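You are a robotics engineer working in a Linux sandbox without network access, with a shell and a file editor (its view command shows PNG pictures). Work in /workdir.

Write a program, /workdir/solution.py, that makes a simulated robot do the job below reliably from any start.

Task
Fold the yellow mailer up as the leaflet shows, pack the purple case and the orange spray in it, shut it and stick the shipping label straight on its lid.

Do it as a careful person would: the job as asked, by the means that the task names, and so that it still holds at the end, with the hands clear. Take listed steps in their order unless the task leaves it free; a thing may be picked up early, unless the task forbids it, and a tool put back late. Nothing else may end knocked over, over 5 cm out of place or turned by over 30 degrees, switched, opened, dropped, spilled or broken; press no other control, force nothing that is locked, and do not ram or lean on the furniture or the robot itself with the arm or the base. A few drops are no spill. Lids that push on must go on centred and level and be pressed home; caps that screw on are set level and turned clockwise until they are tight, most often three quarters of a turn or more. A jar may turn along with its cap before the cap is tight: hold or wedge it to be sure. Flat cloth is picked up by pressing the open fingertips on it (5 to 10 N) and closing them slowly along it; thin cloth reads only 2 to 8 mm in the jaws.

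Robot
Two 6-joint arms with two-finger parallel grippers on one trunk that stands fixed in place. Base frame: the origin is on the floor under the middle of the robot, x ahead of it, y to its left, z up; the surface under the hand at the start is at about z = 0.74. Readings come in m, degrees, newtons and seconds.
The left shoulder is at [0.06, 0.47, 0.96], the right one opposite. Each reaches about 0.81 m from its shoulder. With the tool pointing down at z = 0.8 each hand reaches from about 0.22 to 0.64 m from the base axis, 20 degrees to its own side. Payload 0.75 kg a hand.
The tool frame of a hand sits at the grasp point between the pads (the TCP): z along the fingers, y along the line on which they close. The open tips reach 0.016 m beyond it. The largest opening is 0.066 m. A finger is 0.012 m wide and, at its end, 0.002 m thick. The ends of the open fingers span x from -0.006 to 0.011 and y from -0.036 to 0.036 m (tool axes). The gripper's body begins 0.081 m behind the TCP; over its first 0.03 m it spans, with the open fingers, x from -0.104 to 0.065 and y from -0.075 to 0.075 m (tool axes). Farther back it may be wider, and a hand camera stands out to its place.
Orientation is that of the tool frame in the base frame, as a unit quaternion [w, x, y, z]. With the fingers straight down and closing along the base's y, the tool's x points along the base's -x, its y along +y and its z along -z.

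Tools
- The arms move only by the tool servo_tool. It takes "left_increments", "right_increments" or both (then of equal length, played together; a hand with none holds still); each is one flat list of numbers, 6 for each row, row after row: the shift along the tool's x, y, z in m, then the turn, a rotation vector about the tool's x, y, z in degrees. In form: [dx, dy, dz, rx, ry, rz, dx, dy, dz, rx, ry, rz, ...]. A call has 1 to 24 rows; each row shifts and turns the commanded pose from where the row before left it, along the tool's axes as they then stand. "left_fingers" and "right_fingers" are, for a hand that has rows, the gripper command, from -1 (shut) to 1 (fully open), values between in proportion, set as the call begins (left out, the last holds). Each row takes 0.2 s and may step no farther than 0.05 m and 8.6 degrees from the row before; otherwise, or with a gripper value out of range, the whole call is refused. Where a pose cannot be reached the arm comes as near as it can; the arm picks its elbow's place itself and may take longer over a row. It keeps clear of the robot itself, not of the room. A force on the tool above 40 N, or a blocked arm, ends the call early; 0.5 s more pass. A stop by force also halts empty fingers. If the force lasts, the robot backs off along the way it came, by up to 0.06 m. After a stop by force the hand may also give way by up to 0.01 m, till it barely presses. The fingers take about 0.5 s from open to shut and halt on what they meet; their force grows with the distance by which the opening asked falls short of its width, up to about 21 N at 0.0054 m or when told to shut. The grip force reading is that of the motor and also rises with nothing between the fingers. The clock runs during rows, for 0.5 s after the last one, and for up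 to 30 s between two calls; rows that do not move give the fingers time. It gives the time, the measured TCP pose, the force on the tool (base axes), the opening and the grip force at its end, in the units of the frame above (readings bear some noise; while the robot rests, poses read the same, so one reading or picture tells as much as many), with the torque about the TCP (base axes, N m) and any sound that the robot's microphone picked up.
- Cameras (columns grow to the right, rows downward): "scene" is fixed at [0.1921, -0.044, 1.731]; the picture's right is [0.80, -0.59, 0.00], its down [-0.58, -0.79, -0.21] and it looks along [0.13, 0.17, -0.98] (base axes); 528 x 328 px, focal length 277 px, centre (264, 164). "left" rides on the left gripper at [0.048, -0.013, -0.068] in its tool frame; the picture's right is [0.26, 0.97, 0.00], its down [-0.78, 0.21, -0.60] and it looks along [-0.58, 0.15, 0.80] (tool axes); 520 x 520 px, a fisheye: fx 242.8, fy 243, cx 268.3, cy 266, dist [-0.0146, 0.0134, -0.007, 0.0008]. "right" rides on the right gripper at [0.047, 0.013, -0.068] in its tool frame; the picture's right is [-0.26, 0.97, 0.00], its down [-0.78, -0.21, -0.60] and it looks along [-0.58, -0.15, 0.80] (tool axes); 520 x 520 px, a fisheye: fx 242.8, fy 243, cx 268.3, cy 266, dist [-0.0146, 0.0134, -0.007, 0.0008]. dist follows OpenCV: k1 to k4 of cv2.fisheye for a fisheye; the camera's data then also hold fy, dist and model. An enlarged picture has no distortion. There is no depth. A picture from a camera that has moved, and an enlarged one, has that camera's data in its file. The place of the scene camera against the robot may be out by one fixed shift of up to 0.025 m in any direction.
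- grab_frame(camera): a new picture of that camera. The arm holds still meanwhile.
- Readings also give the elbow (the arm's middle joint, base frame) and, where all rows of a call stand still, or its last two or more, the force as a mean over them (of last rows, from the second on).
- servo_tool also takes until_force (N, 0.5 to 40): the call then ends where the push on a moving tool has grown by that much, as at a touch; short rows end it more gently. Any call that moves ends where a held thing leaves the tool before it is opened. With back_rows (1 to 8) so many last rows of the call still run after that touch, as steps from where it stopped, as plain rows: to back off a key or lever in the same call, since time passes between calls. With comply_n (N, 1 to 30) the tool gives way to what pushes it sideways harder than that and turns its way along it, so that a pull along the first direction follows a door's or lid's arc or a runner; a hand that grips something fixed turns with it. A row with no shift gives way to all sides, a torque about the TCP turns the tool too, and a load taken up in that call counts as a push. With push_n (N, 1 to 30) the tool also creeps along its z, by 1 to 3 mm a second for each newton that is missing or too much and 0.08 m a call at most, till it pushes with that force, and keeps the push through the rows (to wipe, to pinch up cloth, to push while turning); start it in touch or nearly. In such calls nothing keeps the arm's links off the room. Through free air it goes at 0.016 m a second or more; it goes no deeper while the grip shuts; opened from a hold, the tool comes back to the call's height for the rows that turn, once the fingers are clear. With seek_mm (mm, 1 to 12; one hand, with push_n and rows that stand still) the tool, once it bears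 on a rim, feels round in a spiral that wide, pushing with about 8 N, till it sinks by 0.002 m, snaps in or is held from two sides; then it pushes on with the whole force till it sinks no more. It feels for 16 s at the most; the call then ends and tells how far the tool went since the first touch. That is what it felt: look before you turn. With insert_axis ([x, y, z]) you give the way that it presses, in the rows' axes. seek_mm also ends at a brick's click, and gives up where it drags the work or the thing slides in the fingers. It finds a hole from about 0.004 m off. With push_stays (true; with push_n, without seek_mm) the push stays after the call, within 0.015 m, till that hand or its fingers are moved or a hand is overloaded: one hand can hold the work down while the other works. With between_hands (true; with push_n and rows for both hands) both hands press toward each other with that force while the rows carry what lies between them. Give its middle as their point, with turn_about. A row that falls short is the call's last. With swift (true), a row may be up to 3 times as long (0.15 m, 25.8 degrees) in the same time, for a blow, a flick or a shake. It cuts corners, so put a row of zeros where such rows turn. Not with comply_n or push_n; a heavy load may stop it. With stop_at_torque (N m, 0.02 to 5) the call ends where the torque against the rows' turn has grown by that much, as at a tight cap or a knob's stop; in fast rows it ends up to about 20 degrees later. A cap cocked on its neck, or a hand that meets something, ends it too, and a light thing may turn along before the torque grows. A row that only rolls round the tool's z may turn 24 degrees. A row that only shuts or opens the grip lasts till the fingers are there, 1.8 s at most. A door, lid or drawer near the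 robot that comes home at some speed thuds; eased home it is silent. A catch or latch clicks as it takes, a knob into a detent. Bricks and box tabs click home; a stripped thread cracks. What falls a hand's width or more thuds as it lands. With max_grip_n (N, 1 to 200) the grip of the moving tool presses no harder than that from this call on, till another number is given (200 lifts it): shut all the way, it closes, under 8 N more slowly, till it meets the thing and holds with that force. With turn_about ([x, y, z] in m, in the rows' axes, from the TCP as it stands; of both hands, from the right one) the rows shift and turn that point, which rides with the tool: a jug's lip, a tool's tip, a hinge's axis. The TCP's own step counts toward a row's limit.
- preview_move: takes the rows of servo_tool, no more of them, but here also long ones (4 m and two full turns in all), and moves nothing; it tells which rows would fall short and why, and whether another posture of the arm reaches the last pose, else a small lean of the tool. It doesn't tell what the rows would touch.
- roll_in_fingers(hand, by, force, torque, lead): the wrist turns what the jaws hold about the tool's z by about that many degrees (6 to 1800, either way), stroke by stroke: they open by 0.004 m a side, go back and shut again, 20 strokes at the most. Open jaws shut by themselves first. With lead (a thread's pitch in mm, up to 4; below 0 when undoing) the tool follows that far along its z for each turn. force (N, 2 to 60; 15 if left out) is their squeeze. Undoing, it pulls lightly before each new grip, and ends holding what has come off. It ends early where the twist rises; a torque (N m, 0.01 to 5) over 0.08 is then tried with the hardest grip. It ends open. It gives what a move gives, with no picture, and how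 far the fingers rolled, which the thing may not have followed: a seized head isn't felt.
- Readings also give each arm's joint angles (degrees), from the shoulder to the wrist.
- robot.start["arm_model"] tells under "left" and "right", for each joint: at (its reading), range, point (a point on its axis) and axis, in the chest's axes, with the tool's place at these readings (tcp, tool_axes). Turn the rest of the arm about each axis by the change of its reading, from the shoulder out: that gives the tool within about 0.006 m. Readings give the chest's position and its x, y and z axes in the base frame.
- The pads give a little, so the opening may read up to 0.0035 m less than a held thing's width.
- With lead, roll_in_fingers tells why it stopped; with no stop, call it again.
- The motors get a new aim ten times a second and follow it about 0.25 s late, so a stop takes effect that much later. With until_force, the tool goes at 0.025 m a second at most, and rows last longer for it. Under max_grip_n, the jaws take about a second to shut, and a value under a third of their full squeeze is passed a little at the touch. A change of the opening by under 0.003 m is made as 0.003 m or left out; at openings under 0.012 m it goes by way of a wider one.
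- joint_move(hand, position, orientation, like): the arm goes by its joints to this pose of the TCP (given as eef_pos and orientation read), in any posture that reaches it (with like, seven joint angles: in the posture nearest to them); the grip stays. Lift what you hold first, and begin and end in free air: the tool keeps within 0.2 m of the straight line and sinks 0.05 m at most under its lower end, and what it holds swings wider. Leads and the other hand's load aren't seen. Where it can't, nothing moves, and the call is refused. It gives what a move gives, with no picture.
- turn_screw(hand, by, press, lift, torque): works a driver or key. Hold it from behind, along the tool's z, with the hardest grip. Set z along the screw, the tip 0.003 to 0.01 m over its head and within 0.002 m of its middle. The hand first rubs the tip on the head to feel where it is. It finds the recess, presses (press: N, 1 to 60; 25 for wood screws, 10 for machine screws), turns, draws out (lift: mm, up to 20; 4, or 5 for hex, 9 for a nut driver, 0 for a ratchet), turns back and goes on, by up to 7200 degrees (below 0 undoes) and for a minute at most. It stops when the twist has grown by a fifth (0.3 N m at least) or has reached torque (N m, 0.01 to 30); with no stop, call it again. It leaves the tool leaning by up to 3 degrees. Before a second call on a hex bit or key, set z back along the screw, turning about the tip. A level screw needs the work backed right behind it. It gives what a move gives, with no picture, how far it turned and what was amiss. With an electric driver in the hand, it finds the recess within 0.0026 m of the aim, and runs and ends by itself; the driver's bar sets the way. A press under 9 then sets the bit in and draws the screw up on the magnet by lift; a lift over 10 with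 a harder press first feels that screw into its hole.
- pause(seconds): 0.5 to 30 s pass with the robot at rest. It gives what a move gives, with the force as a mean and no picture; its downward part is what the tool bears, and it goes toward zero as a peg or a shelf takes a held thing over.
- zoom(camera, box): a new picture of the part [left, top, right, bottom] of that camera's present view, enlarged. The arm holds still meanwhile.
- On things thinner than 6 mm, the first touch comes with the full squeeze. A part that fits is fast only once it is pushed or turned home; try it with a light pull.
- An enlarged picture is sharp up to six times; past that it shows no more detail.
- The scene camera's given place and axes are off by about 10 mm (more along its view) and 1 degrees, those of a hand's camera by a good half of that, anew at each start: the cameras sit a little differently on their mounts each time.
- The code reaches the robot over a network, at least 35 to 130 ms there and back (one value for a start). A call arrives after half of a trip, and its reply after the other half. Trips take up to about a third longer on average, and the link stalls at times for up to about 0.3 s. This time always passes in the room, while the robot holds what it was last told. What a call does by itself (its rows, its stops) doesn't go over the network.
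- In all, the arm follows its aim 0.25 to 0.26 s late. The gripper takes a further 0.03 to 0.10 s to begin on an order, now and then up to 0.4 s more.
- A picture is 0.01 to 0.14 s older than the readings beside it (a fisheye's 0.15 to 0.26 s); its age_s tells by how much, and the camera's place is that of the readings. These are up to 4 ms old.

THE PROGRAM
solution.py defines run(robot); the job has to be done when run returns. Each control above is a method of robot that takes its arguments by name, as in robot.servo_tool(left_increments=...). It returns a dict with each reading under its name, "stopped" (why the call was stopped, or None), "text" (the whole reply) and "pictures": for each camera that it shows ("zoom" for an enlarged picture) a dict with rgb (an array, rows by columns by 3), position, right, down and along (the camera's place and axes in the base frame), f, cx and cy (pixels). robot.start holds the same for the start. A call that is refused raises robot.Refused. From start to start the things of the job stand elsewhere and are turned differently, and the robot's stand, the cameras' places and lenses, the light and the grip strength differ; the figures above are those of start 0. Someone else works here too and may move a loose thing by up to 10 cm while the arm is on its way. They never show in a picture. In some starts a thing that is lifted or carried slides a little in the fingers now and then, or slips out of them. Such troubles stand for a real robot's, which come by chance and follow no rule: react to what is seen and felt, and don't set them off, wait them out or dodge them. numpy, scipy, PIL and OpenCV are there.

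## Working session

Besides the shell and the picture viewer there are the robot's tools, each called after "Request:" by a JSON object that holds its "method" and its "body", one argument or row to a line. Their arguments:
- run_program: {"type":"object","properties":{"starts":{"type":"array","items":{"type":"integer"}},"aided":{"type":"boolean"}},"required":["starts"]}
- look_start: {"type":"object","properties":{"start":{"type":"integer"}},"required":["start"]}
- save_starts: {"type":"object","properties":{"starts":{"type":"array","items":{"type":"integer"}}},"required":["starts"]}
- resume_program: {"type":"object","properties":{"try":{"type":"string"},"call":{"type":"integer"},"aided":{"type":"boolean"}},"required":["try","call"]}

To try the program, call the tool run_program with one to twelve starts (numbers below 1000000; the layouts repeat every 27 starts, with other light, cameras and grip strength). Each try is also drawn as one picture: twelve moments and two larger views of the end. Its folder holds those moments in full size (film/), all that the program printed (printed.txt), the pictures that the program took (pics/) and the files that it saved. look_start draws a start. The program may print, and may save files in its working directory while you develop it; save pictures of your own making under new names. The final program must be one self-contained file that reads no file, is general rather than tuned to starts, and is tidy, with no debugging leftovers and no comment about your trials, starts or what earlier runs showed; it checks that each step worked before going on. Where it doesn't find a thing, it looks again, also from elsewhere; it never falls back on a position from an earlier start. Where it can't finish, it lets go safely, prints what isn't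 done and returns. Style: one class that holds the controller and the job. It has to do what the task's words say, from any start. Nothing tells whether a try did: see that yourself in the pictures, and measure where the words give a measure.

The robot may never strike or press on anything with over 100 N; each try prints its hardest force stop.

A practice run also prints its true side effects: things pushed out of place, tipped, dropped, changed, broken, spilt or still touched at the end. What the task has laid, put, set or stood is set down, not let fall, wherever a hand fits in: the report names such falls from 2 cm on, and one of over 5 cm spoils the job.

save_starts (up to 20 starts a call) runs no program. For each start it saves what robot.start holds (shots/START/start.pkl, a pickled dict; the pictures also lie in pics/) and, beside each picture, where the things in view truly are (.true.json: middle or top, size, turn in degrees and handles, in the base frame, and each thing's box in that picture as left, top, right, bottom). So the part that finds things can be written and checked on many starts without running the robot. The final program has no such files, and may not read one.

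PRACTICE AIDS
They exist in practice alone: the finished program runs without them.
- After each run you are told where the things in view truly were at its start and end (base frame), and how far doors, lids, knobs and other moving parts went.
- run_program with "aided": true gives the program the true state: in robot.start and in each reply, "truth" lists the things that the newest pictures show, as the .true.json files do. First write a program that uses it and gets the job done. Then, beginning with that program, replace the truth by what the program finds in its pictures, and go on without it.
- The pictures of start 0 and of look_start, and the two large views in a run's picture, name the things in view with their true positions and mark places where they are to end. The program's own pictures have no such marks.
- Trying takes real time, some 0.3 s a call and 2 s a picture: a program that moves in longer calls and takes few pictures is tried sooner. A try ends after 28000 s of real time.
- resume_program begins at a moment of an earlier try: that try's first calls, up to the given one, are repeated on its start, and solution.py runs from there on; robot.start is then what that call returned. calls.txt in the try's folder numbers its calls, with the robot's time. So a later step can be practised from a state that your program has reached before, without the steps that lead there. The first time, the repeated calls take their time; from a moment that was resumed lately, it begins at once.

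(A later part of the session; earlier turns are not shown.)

```bash
cd /workdir; cat src/1_head.py src/2_arm.py
```

```text
"""Fold the yellow mailer, pack the purple case and the orange spray, shut it and label it.

Lengths are in millimetres and angles in degrees. The mailer's frame has its origin on the mat
under the middle of the mailer's floor, x toward the lid and y to the left. A pose is the point
between the fingertips together with the tool's axes.
"""
from contextlib import suppress
from itertools import product

import cv2
import numpy as np
from scipy.ndimage import map_coordinates
from scipy.spatial import cKDTree
from scipy.spatial.transform import Rotation

LEFT, RIGHT, SCENE = 1, -1, 0
HANDS = (LEFT, RIGHT)
NAME = {LEFT: "left", RIGHT: "right", SCENE: "scene"}

MAT = 748.0          # height of the packing mat
FEEDER = 823.0       # height of the label on its feeder
PEEL_TURN = 2.0      # by how much peeling turns the label in the fingers
TIP = 17.0           # from the TCP to the fingertips
WRIST = 199.7        # from the wrist to the TCP
LOWEST = np.array([-173, -102, 28, -173, 6, -170])
HIGHEST = np.array([173, 68, 154, 173, 124, 170])
LEVEL = np.array([[0, 0, 1], [0, 1, 0], [-1, 0, 0.0]])

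# A joint trails its command by: friction, friction that grows with the load, an offset, sag under
# the load and a drifting rest. First guesses for each joint, and how far they may be out.
TRAIL = np.array([[.18, 0, 0, 0, 0], [1.05, .08, -1.12, -.16, 0], [.49, .03, -.31, -.03, 0],
                  [.19, .16, 0, -.47, 0], [.26, 0, 0, -.3, 0], [.28, 0, 0, 0, 0]])
TRAIL_SPREAD = np.array([[.05, 0, .03, 0, .1], [.15, .03, .15, .04, .1], [.1, .06, .12, .1, .1],
                         [.08, .1, .08, .2, .1], [.08, .1, .08, .2, .1], [.1, 0, .08, 0, .1]])
TRAIL_NOISE = np.array([.13, .15, .18, .4, .2, .4])

# Varied poses from which each hand looks at the mat: x, y, height, heading, dip and roll.
SURVEY = {LEFT: [(290, 270, 190, -120, 30, -100), (430, 280, 140, -140, 30, -70), (420, 140, 170, 90, 70, -70),
                 (270, 210, 200, -30, 50, 30), (280, 150, 130, -10, 50, 20), (440, 130, 130, 80, 80, -30),
                 (460, 350, 200, -90, 30, 80), (450, 240, 150, -50, 30, 100)],
          RIGHT: [(320, 10, 200, -10, 80, 0), (280, 10, 210, 10, 50, -90), (350, -20, 190, 150, 80, -60),
                  (450, -100, 170, 130, 30, 0), (330, -20, 210, 150, 40, 90), (540, -20, 140, 60, 40, -90),
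                  (320, -10, 130, 70, 30, 10), (310, -130, 210, 90, 30, 80)]}


def sin(angle):
    return np.sin(np.radians(angle))


def cos(angle):
    return np.cos(np.radians(angle))


def bearing(y, x):
    return np.degrees(np.arctan2(y, x))


def wrap(angle, period=360):
    return (angle + period / 2) % period - period / 2


def rx(angle):
    c, s = cos(angle), sin(angle)
    return np.array([[1, 0, 0], [0, c, -s], [0, s, c]])


def ry(angle):
    c, s = cos(angle), sin(angle)
    return np.array([[c, 0, s], [0, 1, 0], [-s, 0, c]])


def rz(angle):
    c, s = cos(angle), sin(angle)
    return np.array([[c, -s, 0], [s, c, 0], [0, 0, 1]])


def turn(vector):
    return Rotation.from_rotvec(np.radians(vector)).as_matrix()


def turn_of(matrix):
    return np.degrees(Rotation.from_matrix(matrix).as_rotvec())


def aim(heading, dip, roll=0):
    """Tool axes with the fingers toward a heading and dipped; unrolled, the jaws are level."""
    return rz(heading) @ ry(dip) @ rx(roll) @ LEVEL


def upright(heading, to_x=0, to_y=0):
    """Tool axes with the fingers down, leaning by some degrees toward x and y."""
    return turn([to_y, -to_x, 0]) @ aim(heading, 90)


def along(fingers, jaws):
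    """Tool axes from the direction of the fingers and the line on which they close."""
    z = np.asarray(fingers, float) / np.linalg.norm(fingers)
    x = np.cross(jaws, z)
    x /= np.linalg.norm(x)
    return np.c_[x, np.cross(z, x), z]


def cut_blank():
    """Panels of the blank: parent, a point on the crease, the crease's axis and the outline."""
    def mirrored(half):
        return np.array(half + [(x, -y) for x, y in half[::-1]], float)

    front = [(-111.4, .1), (-112.8, 5.2), (-116.7, 9.2), (-122.1, 10.8), (-122.2, 85.3), (-59, 85.3)]
    tuck = [(237, 72.7), (271.9, 72.7), (280.3, 71), (287.5, 66.2), (292.2, 59.1), (293.9, 50.7)]
    ear = np.array([(62.1, 85), (119.9, 85), (118.1, 115.2), (103.8, 140), (66, 140), (62.1, 135.6)])
    wing = np.array([(124.8, 77), (125.9, 85.9), (129.8, 94.6), (136.4, 103.7), (146.7, 113.7),
                     (160.9, 124), (173, 131.1), (211.3, 131.2), (230.6, 77)])
    outer = mirrored([(88, 60.7), (152.3, 60.7)])[:, ::-1]
    top = mirrored([(151, 56.4), (158, 56.2)])[:, ::-1]
    inner = mirrored([(158, 56.2), (219.3, 53.4), (219.3, 43.5), (222.2, 40.5), (222.2, 21.5),
                      (219.3, 18.5)])[:, ::-1]
    panels = {"floor": (None, (0, 0, 0), (0, 0, 0), mirrored([(-59, 88), (59, 88)])),
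              "front": ("floor", (-59, 0, 0), (0, 1, 0), mirrored(front)),
              "back": ("floor", (59, 0, 0), (0, -1, 0), mirrored([(59, 85.3), (122.9, 85.3)])),
              "lid": ("back", (122, 0, 0), (0, -1, 0), mirrored([(122, 77.8), (237.7, 77.8)])),
              "tuck": ("lid", (237, 0, 0), (0, -1, 0), mirrored(tuck))}
    for side in HANDS:
        for name, parent, y, outline in (
                ("front ear", "front", 85, ear * [-1, 1]), ("back ear", "back", 85, ear),
                ("wing", "lid", 77, wing), ("outer", "floor", 88, outer),
                ("top", (side, "outer"), 151, top), ("inner", (side, "top"), 158, inner)):
            panels[side, name] = (parent, (0, side * y, 0), (side, 0, 0), outline * [1, side])
    return panels


def trace_edges(panels):
    """Points along both faces' edges: where, the edge's direction and the panel's number."""
    points, tangents, owners, strips = [], [], [], []
    for number, (*_, outline) in enumerate(panels.values()):
        rims = []
        for a, b in zip(outline, np.roll(outline, -1, 0)):
            count = int(np.linalg.norm(b - a) / 3) + 1
            rim = len(points) + 2 * np.arange(count)
            for share in (np.arange(count) + .5) / count:
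                points += [(*(a + (b - a) * share), face) for face in (1.5, -1.5)]
            tangents += [(*(b - a) / np.linalg.norm(b - a), 0)] * 2 * count
            owners += [number] * 2 * count
            strips.append(np.r_[rim, rim[::-1] + 1])
            rims.append(rim)
        strips += [np.concatenate(rims), np.concatenate(rims) + 1]
    return np.array(points), np.array(tangents), np.array(owners), strips


PANELS = cut_blank()
CREASES = list(PANELS)[1:]
POINTS, TANGENTS, OWNERS, STRIPS = trace_edges(PANELS)

# What is estimated from the pictures: the mailer's place (x, y, turn), the angle of each crease,
# each arm's errors (joint zeros, camera mount, base) and the scene camera's error.
PLACE = np.arange(3)
FOLD = {name: 3 + number for number, name in enumerate(CREASES)}
RIG = {LEFT: np.arange(19, 37), RIGHT: np.arange(37, 55), SCENE: np.arange(55, 61)}
ARM_SPREAD = [2] * 6 + [6] * 3 + [.7] * 3 + [4] * 3 + [.7] * 3
SPREAD = np.array([100, 100, 5] + [.2] * len(CREASES) + ARM_SPREAD * 2 + [20] * 3 + [1.2] * 3)
COARSE, FINE = (24, 16, 16, 10, 10, 6, 4), (2.5, 1.5, 1, .8, .8)   # how far an edge may be off, pass by pass


class MailerJob:
    """The controller of both arms, what it sees, and the steps of the job."""

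    def __init__(self, robot):
        self.robot = robot
        self.reading = dict(robot.start)
        self.clicks = 0
        self.overview = self.blank = self.mat_end = None
        self.rest = {}   # for a hand that carries something: the pose in which to let go of it
        self.belief = np.zeros(len(SPREAD))
        self.doubt = np.diag(SPREAD ** 2.0)
        self.views = []
        self.command = {side: self.joints(side) for side in HANDS}
        self.goal = dict(self.command)
        self.slack = {side: np.zeros(6) for side in HANDS}
        self.trail = {side: TRAIL.copy() for side in HANDS}
        self.trail_doubt = {side: np.array([np.diag(s ** 2) for s in TRAIL_SPREAD]) for side in HANDS}

    # ------------------------------------------------------------------ kinematics

    @staticmethod
    def links(side, q):
        """Shoulder, elbow and wrist, the six joint axes and the tool's axes at these joints."""
        shoulder = np.array([60, side * 470, 960.0])
        upper = rz(q[0]) @ ry(q[1])
        fore = upper @ ry(q[2] - 90)
        rolled = fore @ rx(q[3])
        axes = rolled @ ry(q[4]) @ rx(q[5]) @ LEVEL
        elbow = shoulder + upper @ [60, 0, 300]
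        hinges = np.array([[0, 0, 1], upper[:, 1], upper[:, 1], fore[:, 0], rolled[:, 1], axes[:, 2]])
        return shoulder, elbow, elbow + 300 * fore[:, 0], hinges, axes

    def forward(self, side, q):
        """TCP and tool axes as the robot reckons them."""
        _, _, wrist, _, axes = self.links(side, q)
        return wrist + WRIST * axes[:, 2], axes

    @staticmethod
    def inverse(side, tcp, axes):
        """Joints for a TCP as the robot reckons it, the wrist always bent the same way."""
        x, y, z = tcp - WRIST * axes[:, 2] - [60, side * 470, 960]
        upper, crook = np.hypot(60, 300), bearing(60, 300)
        span = min(np.linalg.norm([x, y, z]), upper + 299.99)
        lift = np.degrees(np.arccos((upper ** 2 + span ** 2 - 300 ** 2) / (2 * upper * span)))
        bend = np.degrees(np.arccos((span ** 2 - upper ** 2 - 300 ** 2) / (2 * upper * 300)))
        waist, shoulder, elbow = bearing(y, x), bearing(np.hypot(x, y), z) - lift - crook, bend + crook
        m = (rz(waist) @ ry(shoulder + elbow - 90)).T @ axes @ LEVEL.T
        return np.array([waist, shoulder, elbow, bearing(m[1, 0], -m[2, 0]),
                         bearing(np.hypot(m[1, 0], m[2, 0]), m[0, 0]), bearing(m[0, 1], m[0, 2])])

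    def joints(self, side):
        """The arm's present joints, taken from the finely resolved pose reading."""
        w, x, y, z = self.reading[NAME[side] + "_orientation"]
        tcp = 1000 * np.array(self.reading[NAME[side] + "_eef_pos"])
        return self.inverse(side, tcp, Rotation.from_quat([x, y, z, w]).as_matrix())

    def true_pose(self, side, q, errors=None):
        """Where the fingertips truly are at these joint readings."""
        errors = self.belief[RIG[side]] if errors is None else errors
        shoulder, _, wrist, _, axes = self.links(side, q + errors[:6])
        base = turn(errors[15:])
        return shoulder + errors[12:15] + base @ (wrist + (WRIST + TIP) * axes[:, 2] - shoulder), base @ axes

    def joints_for(self, side, tip, axes, roll=0.0):
        """Joint readings for a true pose, the last one counted on from near `roll`.

        Where the arm would have to stretch, stoop or fold too far, the hand leans about its fingertips.
        """
        errors = self.belief[RIG[side]]
        shoulder, base = np.array([60, side * 470, 960]), turn(errors[15:])
        tip, axes = shoulder + base.T @ (tip - errors[12:15] - shoulder), base.T @ axes
        for _ in range(40):
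            q = self.inverse(side, tip - TIP * axes[:, 2], axes) - errors[:6]
            if q[1] < HIGHEST[1] and LOWEST[2] < q[2] < HIGHEST[2]:
                break
            lean = np.cross(shoulder + [0, 0, 150] - tip, axes[:, 2])
            axes = turn((.5 if q[2] < HIGHEST[2] else -.5) * lean / np.linalg.norm(lean)) @ axes
        q[5] = roll + wrap(q[5] - roll)
        if (q < LOWEST)[:5].any() or (q > HIGHEST)[:5].any():
            raise RuntimeError(f"the {NAME[side]} arm cannot take that posture")
        return q

    def pose(self, side):
        return self.true_pose(side, self.joints(side))

    def aimed(self, side):
        return self.true_pose(side, self.goal[side])

    def opening(self, side):
        return 1000 * self.reading[NAME[side] + "_opening"]

    def holds_card(self, side):
        return 1 < self.opening(side) < 6

    # ------------------------------------------------------------------ soft joints

    def trail_terms(self, side, q):
        shoulder, elbow, wrist, hinges, axes = self.links(side, q)
        pivots = np.array([shoulder, shoulder, elbow, wrist, wrist, wrist])
        load = -np.array([0, 6.5, 3.6, 0, 0, 0])
        for mass, centre, carried in ((.8, shoulder + .68 * (elbow - shoulder), 2),
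                                      (.73, elbow + .62 * (wrist - elbow), 3),
                                      (.95, wrist + axes @ [-13, 0, 105], 6)):
            torque = (hinges * np.cross(centre - pivots, [0, 0, -.00981 * mass])).sum(1)
            load[:carried] += torque[:carried]
        slack = self.slack[side]
        bearing_load = np.where([0, 1, 1, 0, 0, 0], load, abs(load))
        return np.c_[slack, slack * bearing_load, np.ones(6), load, np.ones(6)]

    def lead(self, side, q):
        """How far the command must lead for the joints to come to rest at q."""
        return (self.trail_terms(side, q) * self.trail[side]).sum(1)

    def learn_trail(self, side, travelled):
        """Refine the lead from where the arm came to rest in free air."""
        q = self.joints(side)
        kept = np.exp(-travelled / 25)
        fade = np.array([1, 1, 1, 1, kept])
        for joint, terms in enumerate(self.trail_terms(side, q)):
            weights, doubt = self.trail[side][joint], self.trail_doubt[side][joint]
            weights *= fade
            doubt *= np.outer(fade, fade)
            doubt[4, 4] += (1 - kept ** 2) * .15 ** 2 + .03 ** 2
            if abs(self.slack[side][joint]) == 1:
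                gain = doubt @ terms / (terms @ doubt @ terms + TRAIL_NOISE[joint] ** 2)
                weights += gain * np.clip(self.command[side][joint] - q[joint] - terms @ weights, -.8, .8)
                doubt -= np.outer(gain, terms @ doubt)

    # ------------------------------------------------------------------ motion

    def call(self, control, **arguments):
        try:
            reply = getattr(self.robot, control)(**arguments)
        except self.robot.Refused as refusal:
            raise RuntimeError(f"{control} was refused: {refusal}") from refusal
        self.reading.update(reply)
        self.clicks += sum(line.count("click") for line in reply["text"].splitlines() if "heard" in line)
        return reply

    def wait(self, seconds):
        self.call("pause", seconds=seconds)

    def anchor(self):
        """Command both arms to stay where they are, so that the commanded poses are known exactly."""
        for side in HANDS:
            q, self.slack[side] = self.joints(side), np.zeros(6)
            tcp, axes = self.forward(side, q + self.lead(side, q))
            try:
                self.call("joint_move", hand=NAME[side], position=(tcp / 1000).tolist(),
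                          orientation=np.roll(Rotation.from_matrix(axes).as_quat(), 1).tolist(),
                          like=list(self.reading[NAME[side] + "_joint angles"]))
                self.command[side] = q + self.lead(side, q)
            except RuntimeError:
                self.command[side] = q

    def row(self, side, start, end):
        (p, a), (r, b) = self.forward(side, start), self.forward(side, end)
        return np.r_[a.T @ (r - p) / 1000, turn_of(a.T @ b)]

    def send(self, queue, openings):
        """Play joint commands as servo rows, going on where only the grip's watch ends a call."""
        fingers = {NAME[side] + "_fingers": width / 33 - 1 for side, width in openings.items()}
        restarts = 0
        while queue:
            rows, origin = {side: [] for side in queue[0]}, []
            for number, commands in enumerate(queue):
                whole = [self.row(side, self.command[side], q) for side, q in commands.items()]
                parts = 1 + int(max(max(np.linalg.norm(r[:3]) / .046, np.linalg.norm(r[3:]) / 8.2) for r in whole))
                if len(origin) + parts > 24:
                    break
                for side, q in commands.items():
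                    stations = np.linspace(self.command[side], q, parts + 1)
                    rows[side] += [self.row(side, a, b) for a, b in zip(stations, stations[1:])]
                    self.command[side] = q
                origin += [number] * parts
            increments = {NAME[side] + "_increments": np.round(r, 8).ravel().tolist() for side, r in rows.items()}
            reply = self.call("servo_tool", **increments, **fingers)
            done, stop = origin[-1] + 1, reply["stopped"]
            if stop or "out of reach" in reply["text"]:
                queue = [{**self.command, **commands} for commands in queue]
                self.anchor()
                restarts += 1
                if not stop or "left the tool" not in stop or restarts > 3:
                    self.goal = {side: self.joints(side) for side in HANDS}
                    raise RuntimeError(stop or "a pose was out of reach")
                done = origin[int(stop.split("row ")[1].split()[0]) - 1]
            queue = queue[done:]

    def play(self, tracks, openings, free):
        """Run the arms along joint tracks, each command leading by what the joint trails.

        A move that ends in free air is eased out, so that no joint swings past its goal and sticks there.
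        """
        start, queue = dict(self.goal), []
        for side, track in tracks.items() if free else ():
            before = ([start[side]] + track)[-2]
            track[-1:] = [before + (track[-1] - before) * share for share in (.55, .85, 1)]
        for number in range(max(map(len, tracks.values()))):
            queue.append({})
            for side, track in tracks.items():
                before = np.clip(self.goal[side], LOWEST, HIGHEST)
                self.goal[side] = track[min(number, len(track) - 1)]
                q = np.clip(self.goal[side], LOWEST, HIGHEST)
                self.slack[side] = np.clip(self.slack[side] + (q - before) / .15, -1, 1)
                queue[-1][side] = q + self.lead(side, q)
        self.send(queue, {side: width for side, width in openings.items() if width is not None})
        for side in tracks if free else ():
            self.learn_trail(side, abs(self.goal[side] - start[side]).max())

    def line(self, side, poses, step, swivel=6):
        """Joint track along straight lines through the poses."""
        (tip, axes), track = self.aimed(side), [self.goal[side]]
        for end, end_axes in poses:
            swing = turn_of(axes.T @ end_axes)
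            count = int(max(np.linalg.norm(end - tip) / step, np.linalg.norm(swing) / swivel) - 1e-6) + 1
            for share in np.arange(1, count + 1) / count:
                track.append(self.joints_for(side, tip + (end - tip) * share, axes @ turn(swing * share), track[-1][5]))
            tip, axes = end, end_axes
        if abs(np.diff(track, axis=0)).max() > 45:
            raise RuntimeError(f"the {NAME[side]} wrist cannot follow that line")
        return track[1:]

    def move(self, side, *poses, opening=None, step=25, swivel=6, free=False):
        """Straight moves of one hand; `free` says that it ends without load."""
        self.play({side: self.line(side, poses, step, swivel)}, {side: opening}, free)

    def move_both(self, left, right, step=25, swivel=6, free=False):
        self.play({LEFT: self.line(LEFT, left, step, swivel), RIGHT: self.line(RIGHT, right, step, swivel)}, {}, free)

    def travel(self, side, pose, opening=None, roll=0.0):
        """A move by the joints through free air, for changes of posture."""
        start, end = np.clip(self.goal[side], LOWEST, HIGHEST), self.joints_for(side, *pose, roll)
        way = np.linspace(start, np.clip(end, LOWEST, HIGHEST), 11)
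        rows = np.array([self.row(side, a, b) for a, b in zip(way, way[1:])])
        count = 1 + int(max(10 * np.linalg.norm(rows[:, :3], axis=1).max() / .03,
                            10 * np.linalg.norm(rows[:, 3:], axis=1).max() / 7.5, abs(end - start).max() / 10))
        self.play({side: list(np.linspace(start, end, count + 1)[1:])}, {side: opening}, True)

    def grip(self, side, opening):
        self.send([{side: self.command[side]}], {side: opening})

    def back_off(self, side, distance, rise=0):
        """Withdraw along the fingers, then upward."""
        tip, axes = self.aimed(side)
        tip = tip - distance * axes[:, 2]
        self.move(side, (tip, axes), (tip + [0, 0, rise], axes), free=True)
```

```bash
cd /workdir; cat src/3_see.py
```

```text
    # ------------------------------------------------------------------ the mailer's model

    @property
    def place(self):
        return self.belief[PLACE]

    def fold(self, crease):
        return self.belief[FOLD[crease]]

    def at(self, point, axes, pad=0.0, edge=3.5):
        """The pose that brings a spot of the fingertips to a point of the mailer's frame.

        The spot lies `pad` along the jaws' line and `edge` across it.
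        """
        x, y, yaw = self.place
        axes = rz(yaw) @ axes
        return [x, y, MAT] + rz(yaw) @ np.asarray(point, float) - axes @ [edge, pad, 0], axes

    def in_mailer(self, point):
        x, y, yaw = self.place
        return (np.asarray(point) - [x, y, MAT]) @ rz(yaw)

    @staticmethod
    def panel_frames(belief):
        """Rotation and shift that carry each panel from the flat blank to where it is."""
        frames = {"floor": (rz(belief[2]), np.array([*belief[:2], MAT + 1.5]))}
        for name in CREASES:
            parent, pivot, axis, _ = PANELS[name]
            (axes, shift), bend = frames[parent], turn(np.multiply(axis, belief[FOLD[name]]))
            frames[name] = (axes @ bend, shift + axes @ (pivot - bend @ pivot))
        return frames

    def on(self, panel, x, y, folds):
        """A point of the flat blank in the mailer's frame, were these creases so folded."""
        belief = self.belief.copy()
        belief[[FOLD[name] for name in folds]] = list(folds.values())
        axes, shift = self.panel_frames(belief)[panel]
        return self.in_mailer(axes @ [x, y, 0] + shift)

    def edge_points(self, belief):
        axes, shifts = (np.array(part)[OWNERS] for part in zip(*self.panel_frames(belief).values()))
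        return np.einsum("nij,nj->ni", axes, POINTS) + shifts, np.einsum("nij,nj->ni", axes, TANGENTS)

    # ------------------------------------------------------------------ pictures

    def make_view(self, camera, picture):
        """A picture with its colour masks and the points where yellow card meets the green mat."""
        u, _, v = np.linalg.svd(np.c_[picture["right"], picture["down"], picture["along"]])
        view = dict(picture, camera=camera, told=(1000 * np.array(picture["position"]), u @ v))
        if camera != SCENE:
            view["joints"] = self.joints(camera)
        rgb = cv2.GaussianBlur(picture["rgb"].astype(np.float32), (0, 0), .8)
        hue, saturation, value = view["hsv"] = cv2.split(cv2.cvtColor(rgb, cv2.COLOR_RGB2HSV))
        view["yellow"] = (hue > 30) & (hue < 62) & (saturation > .45) & (value > 40)
        view["green"] = (hue > 95) & (hue < 185) & (saturation > .2) & (value > 22) & (value < 190)
        warmth = rgb[..., 0] - rgb[..., 2]
        slope = np.dstack([cv2.Sobel(warmth, cv2.CV_32F, 1 - k, k) / 8 for k in (0, 1)])
        steep = np.linalg.norm(slope, axis=2)
        rows, columns = np.nonzero(steep > 6)
        spots, peak = np.c_[columns, rows].astype(float), steep[rows, columns]
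        inward = slope[rows, columns] / peak[:, None]
        before, after = self.sample(steep, spots - inward, 1), self.sample(steep, spots + inward, 1)
        keep = ((peak >= before) & (peak > after) & self.sample(view["yellow"], spots + 3 * inward)
                & self.sample(view["green"], spots - 3.5 * inward))
        offset = (before - after)[keep] / (before - 2 * peak + after)[keep] / 2
        view["spots"], view["inward"] = spots[keep] + inward[keep] * offset[:, None], inward[keep]
        return view

    @staticmethod
    def sample(image, pixels, order=0):
        return map_coordinates(image, [pixels[..., 1], pixels[..., 0]], order=order)

    def photograph(self, camera, points=None):
        """A new view; the scene camera enlarges the part around the points, or around the mailer."""
        if camera != SCENE:
            return self.make_view(camera, self.call("grab_frame", camera=NAME[camera])["pictures"][NAME[camera]])
        points = self.edge_points(self.belief)[0] if points is None else points
        pixels = self.project(self.overview, self.camera_pose(self.overview), points)
        size = self.overview["rgb"].shape[1::-1]
        low = np.clip(pixels.min(0) - 14, 0, np.subtract(size, 50))
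        high = np.clip(pixels.max(0) + 14, low + 50, size)
        box = [int(edge) for edge in (*low, *high)]
        return self.make_view(SCENE, self.call("zoom", camera="scene", box=box)["pictures"]["zoom"])

    def camera_pose(self, view, belief=None):
        """Where the camera of a view truly was."""
        errors = (self.belief if belief is None else belief)[RIG[view["camera"]]]
        position, axes = view["told"]
        if view["camera"] == SCENE:
            return position + errors[:3], turn(errors[3:]) @ axes
        tcp, told = self.forward(view["camera"], view["joints"])
        tip, tool = self.true_pose(view["camera"], view["joints"], errors)
        mount = told.T @ (position - tcp) - [0, 0, TIP] + errors[6:9]
        return tip + tool @ mount, tool @ turn(errors[9:12]) @ told.T @ axes

    @staticmethod
    def project(view, pose, points):
        x, y, z = np.moveaxis((points - pose[0]) @ pose[1], -1, 0)
        if "dist" in view:
            radius = np.hypot(x, y) + 1e-9
            angle = np.arctan2(radius, z)
            scale = angle * np.polyval([*view["dist"][::-1], 1], np.minimum(angle, 1.5) ** 2) / radius
        else:
            scale = 1 / np.maximum(z, 1)
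        return np.stack([view["cx"] + view["f"] * scale * x, view["cy"] + view.get("fy", view["f"]) * scale * y], -1)

    def plan_view(self, view, centre, height, reach, slope=(0, 0)):
        """A millimetre grid around a centre, rows along x and columns along y, and its pixels."""
        x, y = np.mgrid[-reach:reach + 1, -reach:reach + 1]
        grid = np.dstack([centre[0] + x, centre[1] + y, height + slope[0] * x + slope[1] * y])
        return grid, self.project(view, self.camera_pose(view), grid)

    # ------------------------------------------------------------------ following the mailer

    def silhouette(self, view, pose, points, tangents):
        """Which edge points bound the mailer in a view, their pixels and the inward direction."""
        pixels = self.project(view, pose, points)
        height, width = view["yellow"].shape
        mask = np.zeros((2 * height, 2 * width), np.uint8)
        corners = np.clip(16 * pixels, -3e4, 3e4).round().astype(np.int32)
        for strip in STRIPS:
            cv2.fillPoly(mask, [corners[strip]], 1, shift=3)
        normal = (self.project(view, pose, points + tangents) - pixels) @ [[0, 1], [-1, 0]]
        normal /= np.linalg.norm(normal, axis=1, keepdims=True) + 1e-9
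        ahead, behind = (self.sample(mask, 2 * pixels + k * normal).astype(int) for k in (2.2, -2.2))
        framed = ((pixels > 3) & (pixels < (width - 4, height - 4))).all(1)
        chosen = np.nonzero(framed & (ahead != behind))[0]
        return chosen, pixels[chosen], (normal * (ahead - behind)[:, None])[chosen]

    def twists(self, view, belief, frames):
        """How each estimated value moves each panel against the camera: shift and turn a unit."""
        twists = np.zeros((len(PANELS), 6, len(belief)))
        degree = np.radians(1)
        twists[:, 0, 0] = twists[:, 1, 1] = 1
        twists[:, :, 2] = degree * np.array([belief[1], -belief[0], 0, 0, 0, 1])
        for number, name in enumerate(PANELS):
            while name != "floor":
                parent, pivot, axis, _ = PANELS[name]
                axes, shift = frames[parent]
                spin = degree * axes @ axis
                twists[number, :, FOLD[name]] = np.r_[np.cross(axes @ pivot + shift, spin), spin]
                name = parent
        position, axes = self.camera_pose(view, belief)
        for index in RIG[view["camera"]]:
            moved, turned = self.camera_pose(view, belief + .01 * (np.arange(len(belief)) == index))
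            spin = 100 * degree * turn_of(turned @ axes.T)
            twists[:, :, index] = -np.r_[100 * (moved - position) + np.cross(position, spin), spin]
        return twists

    def evidence(self, view, belief, tolerance):
        """Normal equations that draw the model's outline onto the outline in one view."""
        pose = self.camera_pose(view, belief)
        points, tangents = self.edge_points(belief)
        chosen, pixels, inward = self.silhouette(view, pose, points, tangents)
        if min(len(chosen), len(view["spots"])) < 30:
            return 0, 0
        gap, match = cKDTree(np.c_[pixels, 25 * inward]).query(np.c_[view["spots"], 25 * view["inward"]])
        points, pixels, inward, owners = points[chosen[match]], pixels[match], inward[match], OWNERS[chosen[match]]
        miss = ((view["spots"] - pixels) * inward).sum(1)
        scale = view["f"] / np.linalg.norm(points - pose[0], axis=1)
        allowed = np.maximum(tolerance * scale, 1)
        weight = (gap < 3 * allowed + 3 * scale + 8) / (1 + (miss / allowed) ** 2) ** 2 / (4 * allowed ** 2 + scale ** 2)
        pull = np.stack([((self.project(view, pose, points + unit) - pixels) * inward).sum(1) for unit in np.eye(3)], 1)
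        twists = self.twists(view, belief, self.panel_frames(belief))
        slopes = np.einsum("ni,nij->nj", np.c_[pull, np.cross(points, pull)], twists[owners])
        # Each picture has a small error of its own: the camera's shift and turn, and an edge bias.
        own = np.c_[.4 * pull, np.radians(.03 if view["camera"] == SCENE else .1) * np.cross(points - pose[0], pull),
                    np.full(len(pull), .5)]
        table = np.c_[slopes, miss]
        shared = table.T @ (own * weight[:, None])
        normal = (table.T @ (table * weight[:, None])
                  - shared @ np.linalg.solve(own.T @ (own * weight[:, None]) + np.eye(7), shared.T))
        return normal[:-1, :-1], normal[:-1, -1]

    def agreement(self, belief):
        """Share of the outline, where nothing hides it, with card inside and mat outside."""
        points, tangents = self.edge_points(belief)
        right = seen = 0
        for view in self.views:
            pose = self.camera_pose(view, belief)
            chosen, pixels, inward = self.silhouette(view, pose, points, tangents)
            reach = inward * (2 + 2 * view["f"] / np.linalg.norm(points[chosen] - pose[0], axis=1))[:, None]
            (card_in, card_out), (mat_in, mat_out) = (
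                [self.sample(view[colour], pixels + k * reach) for k in (1, -1)] for colour in ("yellow", "green"))
            right += (card_in & mat_out).sum()
            seen += (card_in & mat_out | mat_in | card_out).sum()
        return right / (seen + 30)

    def refine(self, start, doubt, tolerances=COARSE + FINE):
        """Fit the estimate to the views from a starting point; gives it, its doubt and its worth."""
        belief, prior = start.copy(), np.linalg.inv(doubt)
        for tolerance in tolerances:
            normal, pull = prior, prior @ (self.belief - belief)
            for view in self.views:
                more, further = self.evidence(view, belief, tolerance)
                normal, pull = normal + more, pull + further
            belief = belief + np.linalg.solve(normal, pull)
        return belief, np.linalg.inv(normal), self.agreement(belief)

    def search(self, reach):
        """The estimate moved to the place at which the mailer covers the most yellow."""
        points = self.edge_points(self.belief)[0]
        middles = np.array([points[OWNERS == number].mean(0) for number in range(len(PANELS))])
        probes = self.in_mailer(np.r_[points[::23], (points + middles[OWNERS])[::41] / 2])
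        steps = np.arange(-reach, reach + 1, 10)
        shifts = np.array([(x, y, 0) for x in steps for y in steps]) + [*self.place[:2], MAT]
        maps = [cv2.GaussianBlur(view["yellow"] - 1.0 * view["green"], (0, 0), 2) for view in self.views]
        best, found = -np.inf, self.belief.copy()
        for yaw in self.place[2] + np.arange(-32, 33, 8):
            spread = shifts[:, None] + probes @ rz(yaw).T
            score = sum(self.sample(image, self.project(view, self.camera_pose(view), spread)).sum(1)
                        for view, image in zip(self.views, maps))
            if score.max() > best:
                best, found[PLACE] = score.max(), (*shifts[score.argmax(), :2], yaw)
        return found

    def update(self, loose, still=False):
        """Take the views into the estimate; `loose` creases may be far from where they are believed."""
        spread = np.zeros(len(SPREAD))
        if not still:
            spread[PLACE], spread[list(FOLD.values())] = (15, 15, 4), 1
            spread[[FOLD[name] for name in loose]] = 12
        doubt = self.doubt + np.diag(spread ** 2)
        fits = [self.refine(self.belief, doubt)]
        if fits[0][2] < .8:
            for name in loose:
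                for change in (-30, 30):
                    start = max(fits, key=lambda fit: fit[2])[0].copy()
                    start[FOLD[name]] = self.fold(name) + change
                    fits.append(self.refine(start, doubt))
        if max(fit[2] for fit in fits) < .8:
            doubt[PLACE, PLACE] += np.square([0, 0, 0] if still else [80, 80, 20])
            fits.append(self.refine(self.search(140), doubt))
        belief, doubt, worth = max(fits, key=lambda fit: fit[2])
        if worth > .6:
            self.belief, self.doubt = belief, doubt
        return worth > .6

    def look(self, expected=None):
        """Find the mailer anew, given what has been done to it since the last look."""
        expected = expected or {}
        self.belief[[FOLD[name] for name in expected]] = list(expected.values())
        for _ in range(2):
            self.views = [self.photograph(camera) for camera in (SCENE, *HANDS)]
            if self.update(expected):
                return
        raise RuntimeError("the mailer does not look as it should")
```

```bash
cd /workdir; sed -n 1,270p src/4_fold.py
```

```text
    # ------------------------------------------------------------------ getting ready

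    def park(self, side):
        """Raise a hand to its own side of the mailer, from where its camera watches it."""
        self.travel(side, self.at((0, side * 200, 190), aim(-side * 85, 65)))

    def calibrate(self):
        """Learn the errors of arms and cameras from pictures of the flat blank."""
        self.overview = self.make_view(SCENE, self.robot.start["pictures"]["scene"])
        self.belief, self.doubt = np.zeros(len(SPREAD)), np.diag(SPREAD ** 2.0)
        self.belief[PLACE] = 320, 110, 0
        self.anchor()
        guess, doubt, taken = self.belief.copy(), self.doubt, []
        for side in (RIGHT, LEFT):
            for x, y, z, heading, dip, roll in SURVEY[side]:
                self.travel(side, (np.array([x, y, MAT + z]), aim(heading, dip, roll)))
                self.wait(.5)
                self.views = [self.photograph(side)]
                if self.update({}, still=True):
                    taken += self.views
            if sum(view["camera"] == side for view in taken) < 5:
                raise RuntimeError(f"the {NAME[side]} hand's camera did not find the blank")
        for side in HANDS:
            self.park(side)
        found, self.belief, self.views = self.belief, guess, taken
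        self.belief, self.doubt, _ = self.refine(found, doubt, FINE)
        self.mat_end, self.blank = self.find_mat_end(taken), self.place[:2]
        self.views = [self.photograph(SCENE)]
        self.update({}, still=True)

    def find_mat_end(self, views):
        """The x at which the mat ends behind the blank."""
        ends = []
        for view in views:
            grid, pixels = self.plan_view(view, self.place[:2] + [300, 0], MAT, 200)
            green, bright = self.sample(view["green"], pixels), self.sample(view["hsv"][2], pixels) > 110
            end = green[:-8] & green[3:-5] & ~green[4:-4] & (bright & ~green & ~self.sample(view["yellow"], pixels))[8:]
            ends += list(grid[4:-4, :, 0][end])
        if len(ends) < 100:
            raise RuntimeError("the far edge of the mat was not seen")
        return np.median(ends) - .5

    # ------------------------------------------------------------------ front and back walls

    def slide_out(self):
        """Push the blank by its wings until the tuck flap overhangs the mat."""
        axes = {LEFT: aim(-60, 75), RIGHT: aim(70, 52)}
        goal = self.mat_end - 271

        def tips(x, z, y=122):
            return [[self.at((x, side * y, z), axes[side], edge=9)] for side in HANDS]

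        for _ in range(3):
            for side, (pose,) in zip(HANDS, tips(138, 60)):
                self.travel(side, pose, opening=0)
            self.move_both(*tips(138, 8), step=10, free=True)
            self.move_both(*tips(138, -4), step=4)
            self.belief[PLACE] = goal, self.place[1], 0
            self.move_both(*tips(155, -4), step=6)
            self.move_both(*tips(149, 40, 124), step=10)
            self.look()
            if self.place[0] > goal - 5:
                return
        raise RuntimeError("the blank did not slide to the mat's edge")

    def under_tuck(self, angle, radius, crease, roll, dip=0, heading=-90, y=52, pad=33):
        """Left fingertip under the tuck flap while all behind a crease is raised by an angle."""
        return self.at((crease + radius * cos(angle), y, 1.5 + radius * sin(angle)),
                       ry(-roll) @ aim(heading, dip, -90), pad)

    def scoop_tuck(self, crease, low, high):
        """Get the lower left finger under the overhanging tuck flap and raise it about a crease."""
        at, scoop, x = self.at, aim(-52, 42, -90), max(280, self.mat_end + 15 - self.place[0])
        self.travel(LEFT, at((x, 100, 50), scoop, 33), opening=66)
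        self.move(LEFT, at((x, 90, 8), scoop, 33), step=15, free=True)
        self.move(LEFT, at((x, 85, -5), scoop, 33), at((x, 59, -5), scoop, 33), step=5)
        self.move(LEFT, at((x, 58, 8), scoop, 33), self.under_tuck(low, 279 - crease, crease, low, 36, -60, 56),
                  self.under_tuck(high, 267 - crease, crease, high, 22, -72), step=8)

    def hold_down(self, x, axes):
        """Press the shut right fingers on the flat blank."""
        self.move(RIGHT, self.at((x, -55, 75), axes), self.at((x, -55, 20), axes), free=True)
        self.move(RIGHT, self.at((x, -55, -7), axes), step=4)

    def draw_out(self, holder):
        """Draw the blank by its tuck flap away from the trunk, and hold its front wall down."""
        self.hold_down(15, holder)
        self.scoop_tuck(59, 12, 24)
        for opening in (66, 44, 22, 0):
            self.move(LEFT, self.under_tuck(24, 208, 59, 24, 14, -80, 54, opening / 2), opening=opening)
        self.grip(LEFT, 0)
        if not self.holds_card(LEFT):
            raise RuntimeError("the tuck flap is not in the fingers")
        self.back_off(RIGHT, 0, 80)
        self.belief[:2] += np.array([1, .25]) * (345 - self.place[0])
        self.move(LEFT, self.under_tuck(15, 326, -59, 20, 14, -80, 54, 0), step=6)
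        self.hold_down(-98, holder)
        for opening in (22, 44, 66):
            self.move(LEFT, self.under_tuck(15, 326, -59, 20, 14, -80, 54, opening / 2), opening=opening)

    def crease_front(self):
        """Hold the front wall down and raise the rest, so that the wall springs up afterwards."""
        at, holder = self.at, upright(155, -3, 17)

        def raised(angle):
            return self.under_tuck(angle, 322, -59, angle + 5, max(0, 40 - angle), max(-90, -50 - angle))

        self.move(RIGHT, at((100, -122, 110), aim(70, 60)))
        self.travel(RIGHT, at((0, -70, 110), holder))
        if self.place[0] < 325:
            self.draw_out(holder)
        else:
            self.hold_down(-98, holder)
            self.scoop_tuck(-59, 8, 20)
        self.move(LEFT, *map(raised, np.linspace(30, 80, 8)))
        self.wait(6)
        self.move(LEFT, *map(raised, (70, 60, 50, 40)))
        self.move(RIGHT, at((-100, -55, 40), holder), at((-100, -70, 110), holder))
        self.move(LEFT, raised(30), raised(20), self.under_tuck(13, 322, -59, 18, 30, -70, 56))

    def crease_back(self):
        """Hold the floor down and raise the lid, so that the back wall stays half up."""
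        at, holder = self.at, upright(155, 5, 17)
        self.hold_down(-38, holder)
        self.look({"front": 38, "back": 15, "lid": 8})
        self.move(LEFT, *[self.under_tuck(b, 205, 59, min(b, 85), max(0, 45 - b)) for b in np.linspace(27, 108, 10)])
        self.move(LEFT, *[self.under_tuck(b, 205, 59, b) for b in (85, 70, 55)], self.under_tuck(45, 205, 59, 45, pad=0))
        self.move_both([self.under_tuck(45, 205, 59, 45, y=100, pad=0), self.under_tuck(62, 235, 59, 45, y=125, pad=0),
                        self.under_tuck(68, 235, 59, 45, y=170, pad=0)], [at((-38, -60, 70), holder)])
        self.look({"front": 38, "back": 43, "lid": 0})
        if min(self.fold("front") + 20, self.fold("back")) < 32:
            raise RuntimeError("the front and back walls did not take their creases")

    def crease_walls(self):
        """Give the front and back walls a first crease, so that a finger gets behind them."""
        if self.fold("back") < 6:
            self.slide_out()
        self.crease_front()
        self.crease_back()

    def square_up(self):
        """Push the back wall's foot with two fingertips: straight, and clear of the trunk.

        The tips stay low on the floor, which keeps the lid's weight from rocking the blank back.
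        """
        at, axes = self.at, upright(180, 5)
        self.travel(RIGHT, at((-27, -135, 70), aim(82, 47)), opening=50)
        self.travel(LEFT, at((0, 150, 170), axes))
        for _ in range(3):
            self.move(LEFT, at((10, 0, 100), axes), at((25, 0, 30), axes))
            self.move(LEFT, at((38, 0, 9), axes, edge=9), step=8, free=True)
            self.move(LEFT, at((46, 0, 2), axes, edge=9), step=4)
            self.belief[PLACE] = max(385, self.place[0] + 4), self.place[1], 0
            self.move(LEFT, at((60, 0, 2), axes, edge=9), step=6)
            self.move(LEFT, at((50, 0, 12), axes, edge=9), at((10, 0, 11), axes), step=10)
            self.move(LEFT, at((10, 0, 60), axes), at((10, 60, 150), axes))
            self.look({"front": self.fold("front"), "back": self.fold("back")})
            if self.place[0] > 372 and abs(self.place[2]) < 8:
                return
        raise RuntimeError("the blank is not clear of the trunk")

    def hold_flap(self, x, y, opening):
        """Press two right fingertips on the right flap, and see where that has left the blank."""
        holder = aim(83, 47)
        self.move(RIGHT, self.at((x, y, 25), holder), opening=opening, free=True)
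        self.move(RIGHT, self.at((x, y, 7), holder), self.at((x - 4, y - 8, -12), holder), step=6)
        self.look()

    def bear_on(self, path, angle, limit):
        """Press the left hand on along a wall's path, short of a force stop, till the crease has set."""
        until = self.reading["clock"] + 22
        while self.reading["clock"] < until:
            if angle < limit and np.linalg.norm(self.reading["left_ft_force"]) < 32:
                angle += 2
                self.move(LEFT, path(angle))
            else:
                self.wait(4)

    def raise_front(self):
        """Fold the front wall far past upright with a finger pad, and hold it there till it has set."""
        at, high = self.at, upright(77, 15)

        def pad(angle, gap=0):
            if angle < 110:
                under = np.interp(angle, [20, 75], [28, 12])
                x, z = -63 - 63.2 * cos(angle) - gap + under * sin(20), 1.5 + 63.2 * sin(angle) - under * cos(20)
            else:
                x, z = -59 - 53 * cos(angle) - 2.5 * sin(angle), 1.5 + 53 * sin(angle) - 2.5 * cos(angle)
            return at((x, -30, z), upright(77, 20), 33)

        self.travel(LEFT, at((-110, 40, 130), high, 33), opening=66, roll=-160)
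        self.hold_flap(27, -122, 40)
        for limit in (168, 176, 184):
            first = self.fold("front")
            self.move(LEFT, at((-128, -35, 75), high, 33), pad(first - 8, 3), step=10, free=True)
            self.move(LEFT, *map(pad, np.linspace(first - 6, 150, 21)), step=10)
            self.bear_on(pad, 150, limit)
            self.move(LEFT, *map(pad, (150, 140, 125, 110, 95, 85, 78)), at((-95, -35, 110), high, 33))
            self.look({"front": 96, "back": self.fold("back"), (LEFT, "front ear"): -33, (RIGHT, "front ear"): -33})
            if self.fold("front") > 92:
                break
        self.back_off(RIGHT, 0, 40)
        if self.fold("front") < 86:
            raise RuntimeError("the front wall does not stay up")

    def raise_back(self):
        """Fold the back wall over by the lid, then by the wall itself, stopping short of the front wall."""
        at = self.at

        def push(angle, gap=0, y=None):
            radius, heading, dip, offset, across = (np.interp(angle, [40, 65, 85, 110, 125, 140], values) for values in (
                [192, 188, 170, 130, 100, 54], [-88, -108, -122, -122, -118, -108], [14, 4, 8, 28, 44, 66],
                [15, 8, 5, 4.5, 4.5, 4.5], [56, 52, 46, 35, 25, 15]))
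            return behind(angle, radius, offset + gap, y or across, aim(heading, dip, np.interp(angle, [65, 105], [-50, -90])))

        def release(angle):
            heading, dip, y, radius = (np.interp(angle, [90, 120, 145], values) for values in (
                [-128, -120, -108], [22, 40, 66], [56, 35, 15], [80, 70, 54]))
            return behind(angle, radius, 4.5, y, aim(heading, dip, -90))

        def behind(angle, radius, offset, y, axes):
            return at((59 + radius * cos(angle) + offset * sin(angle), y, 1.5 + radius * sin(angle) - offset * cos(angle)), axes)

        self.travel(LEFT, at((0, 150, 190), upright(-90)), opening=0)
        self.hold_flap(-27, -133, 50)
        for limit in (154, 160, 164):
            first = self.fold("back") - 3
            self.travel(LEFT, push(first, -70, 150))
            self.move(LEFT, push(first, -40, 102), push(first, 6, 100), push(first, 6), step=12, free=True)
            self.move(LEFT, *map(push, np.linspace(first, 144, 23)))
            self.bear_on(push, 144, limit)
            self.move(LEFT, *map(release, np.linspace(150, 95, 7)), release(76), at((115, 110, 120), aim(-120, 25, -70)),
                      at((105, 170, 170), aim(-100, 20, -40)))
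            self.look({"front": self.fold("front"), "back": 86, "lid": 0, (LEFT, "back ear"): -10, (RIGHT, "back ear"): -10})
            if self.fold("back") > 81:
                return
        raise RuntimeError("the back wall does not stay up")

    def right_ear(self, wall, angle, above=0):
        """Right fingers from the side on a wall's ear, that wall standing at an angle."""
        sign = 1 if wall == "back" else -1
        spot = self.on((RIGHT, wall + " ear"), sign * (94 + above), -113, {wall: angle, (RIGHT, wall + " ear"): 0})
        return self.at(spot, ry(sign * (90 - angle)) @ aim(88, 42))

    def hold_wall(self, wall, angle=93):
        """Pinch a wall's right ear and bring the wall upright by it."""
        first = self.fold(wall)
        self.move(RIGHT, self.at((0, -160, 115), aim(85, 45)), self.right_ear(wall, first, 45), opening=60)
        self.move(RIGHT, self.right_ear(wall, first), step=12, free=True)
        self.grip(RIGHT, 0)
        if not self.holds_card(RIGHT):
            raise RuntimeError(f"the {wall} wall's ear is not in the fingers")
        self.move(RIGHT, *[self.right_ear(wall, a, -2) for a in np.linspace(first, angle, 4)])
        self.belief[[FOLD[wall], FOLD[RIGHT, wall + " ear"]]] = angle, 0

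    def leave_wall(self):
        self.grip(RIGHT, 30)
        self.back_off(RIGHT, 20, 40)
        self.move(RIGHT, self.at((0, -160, 115), aim(85, 45)), free=True)

    def lean_lid(self):
        """Bend the lid back by its tuck flap, out of the way of all that follows."""
        def pinch(lid, y=50):
            folds = {"back": 93, "lid": lid, "tuck": 0}
            return self.at(self.on("tuck", 264, y, folds), ry(-93 - lid) @ aim(-90, 0, -90))

        self.back_off(RIGHT, 0, 50)
        for limit in (-58, -68, -78):
            self.hold_wall("back")
            first = self.fold("lid")
```

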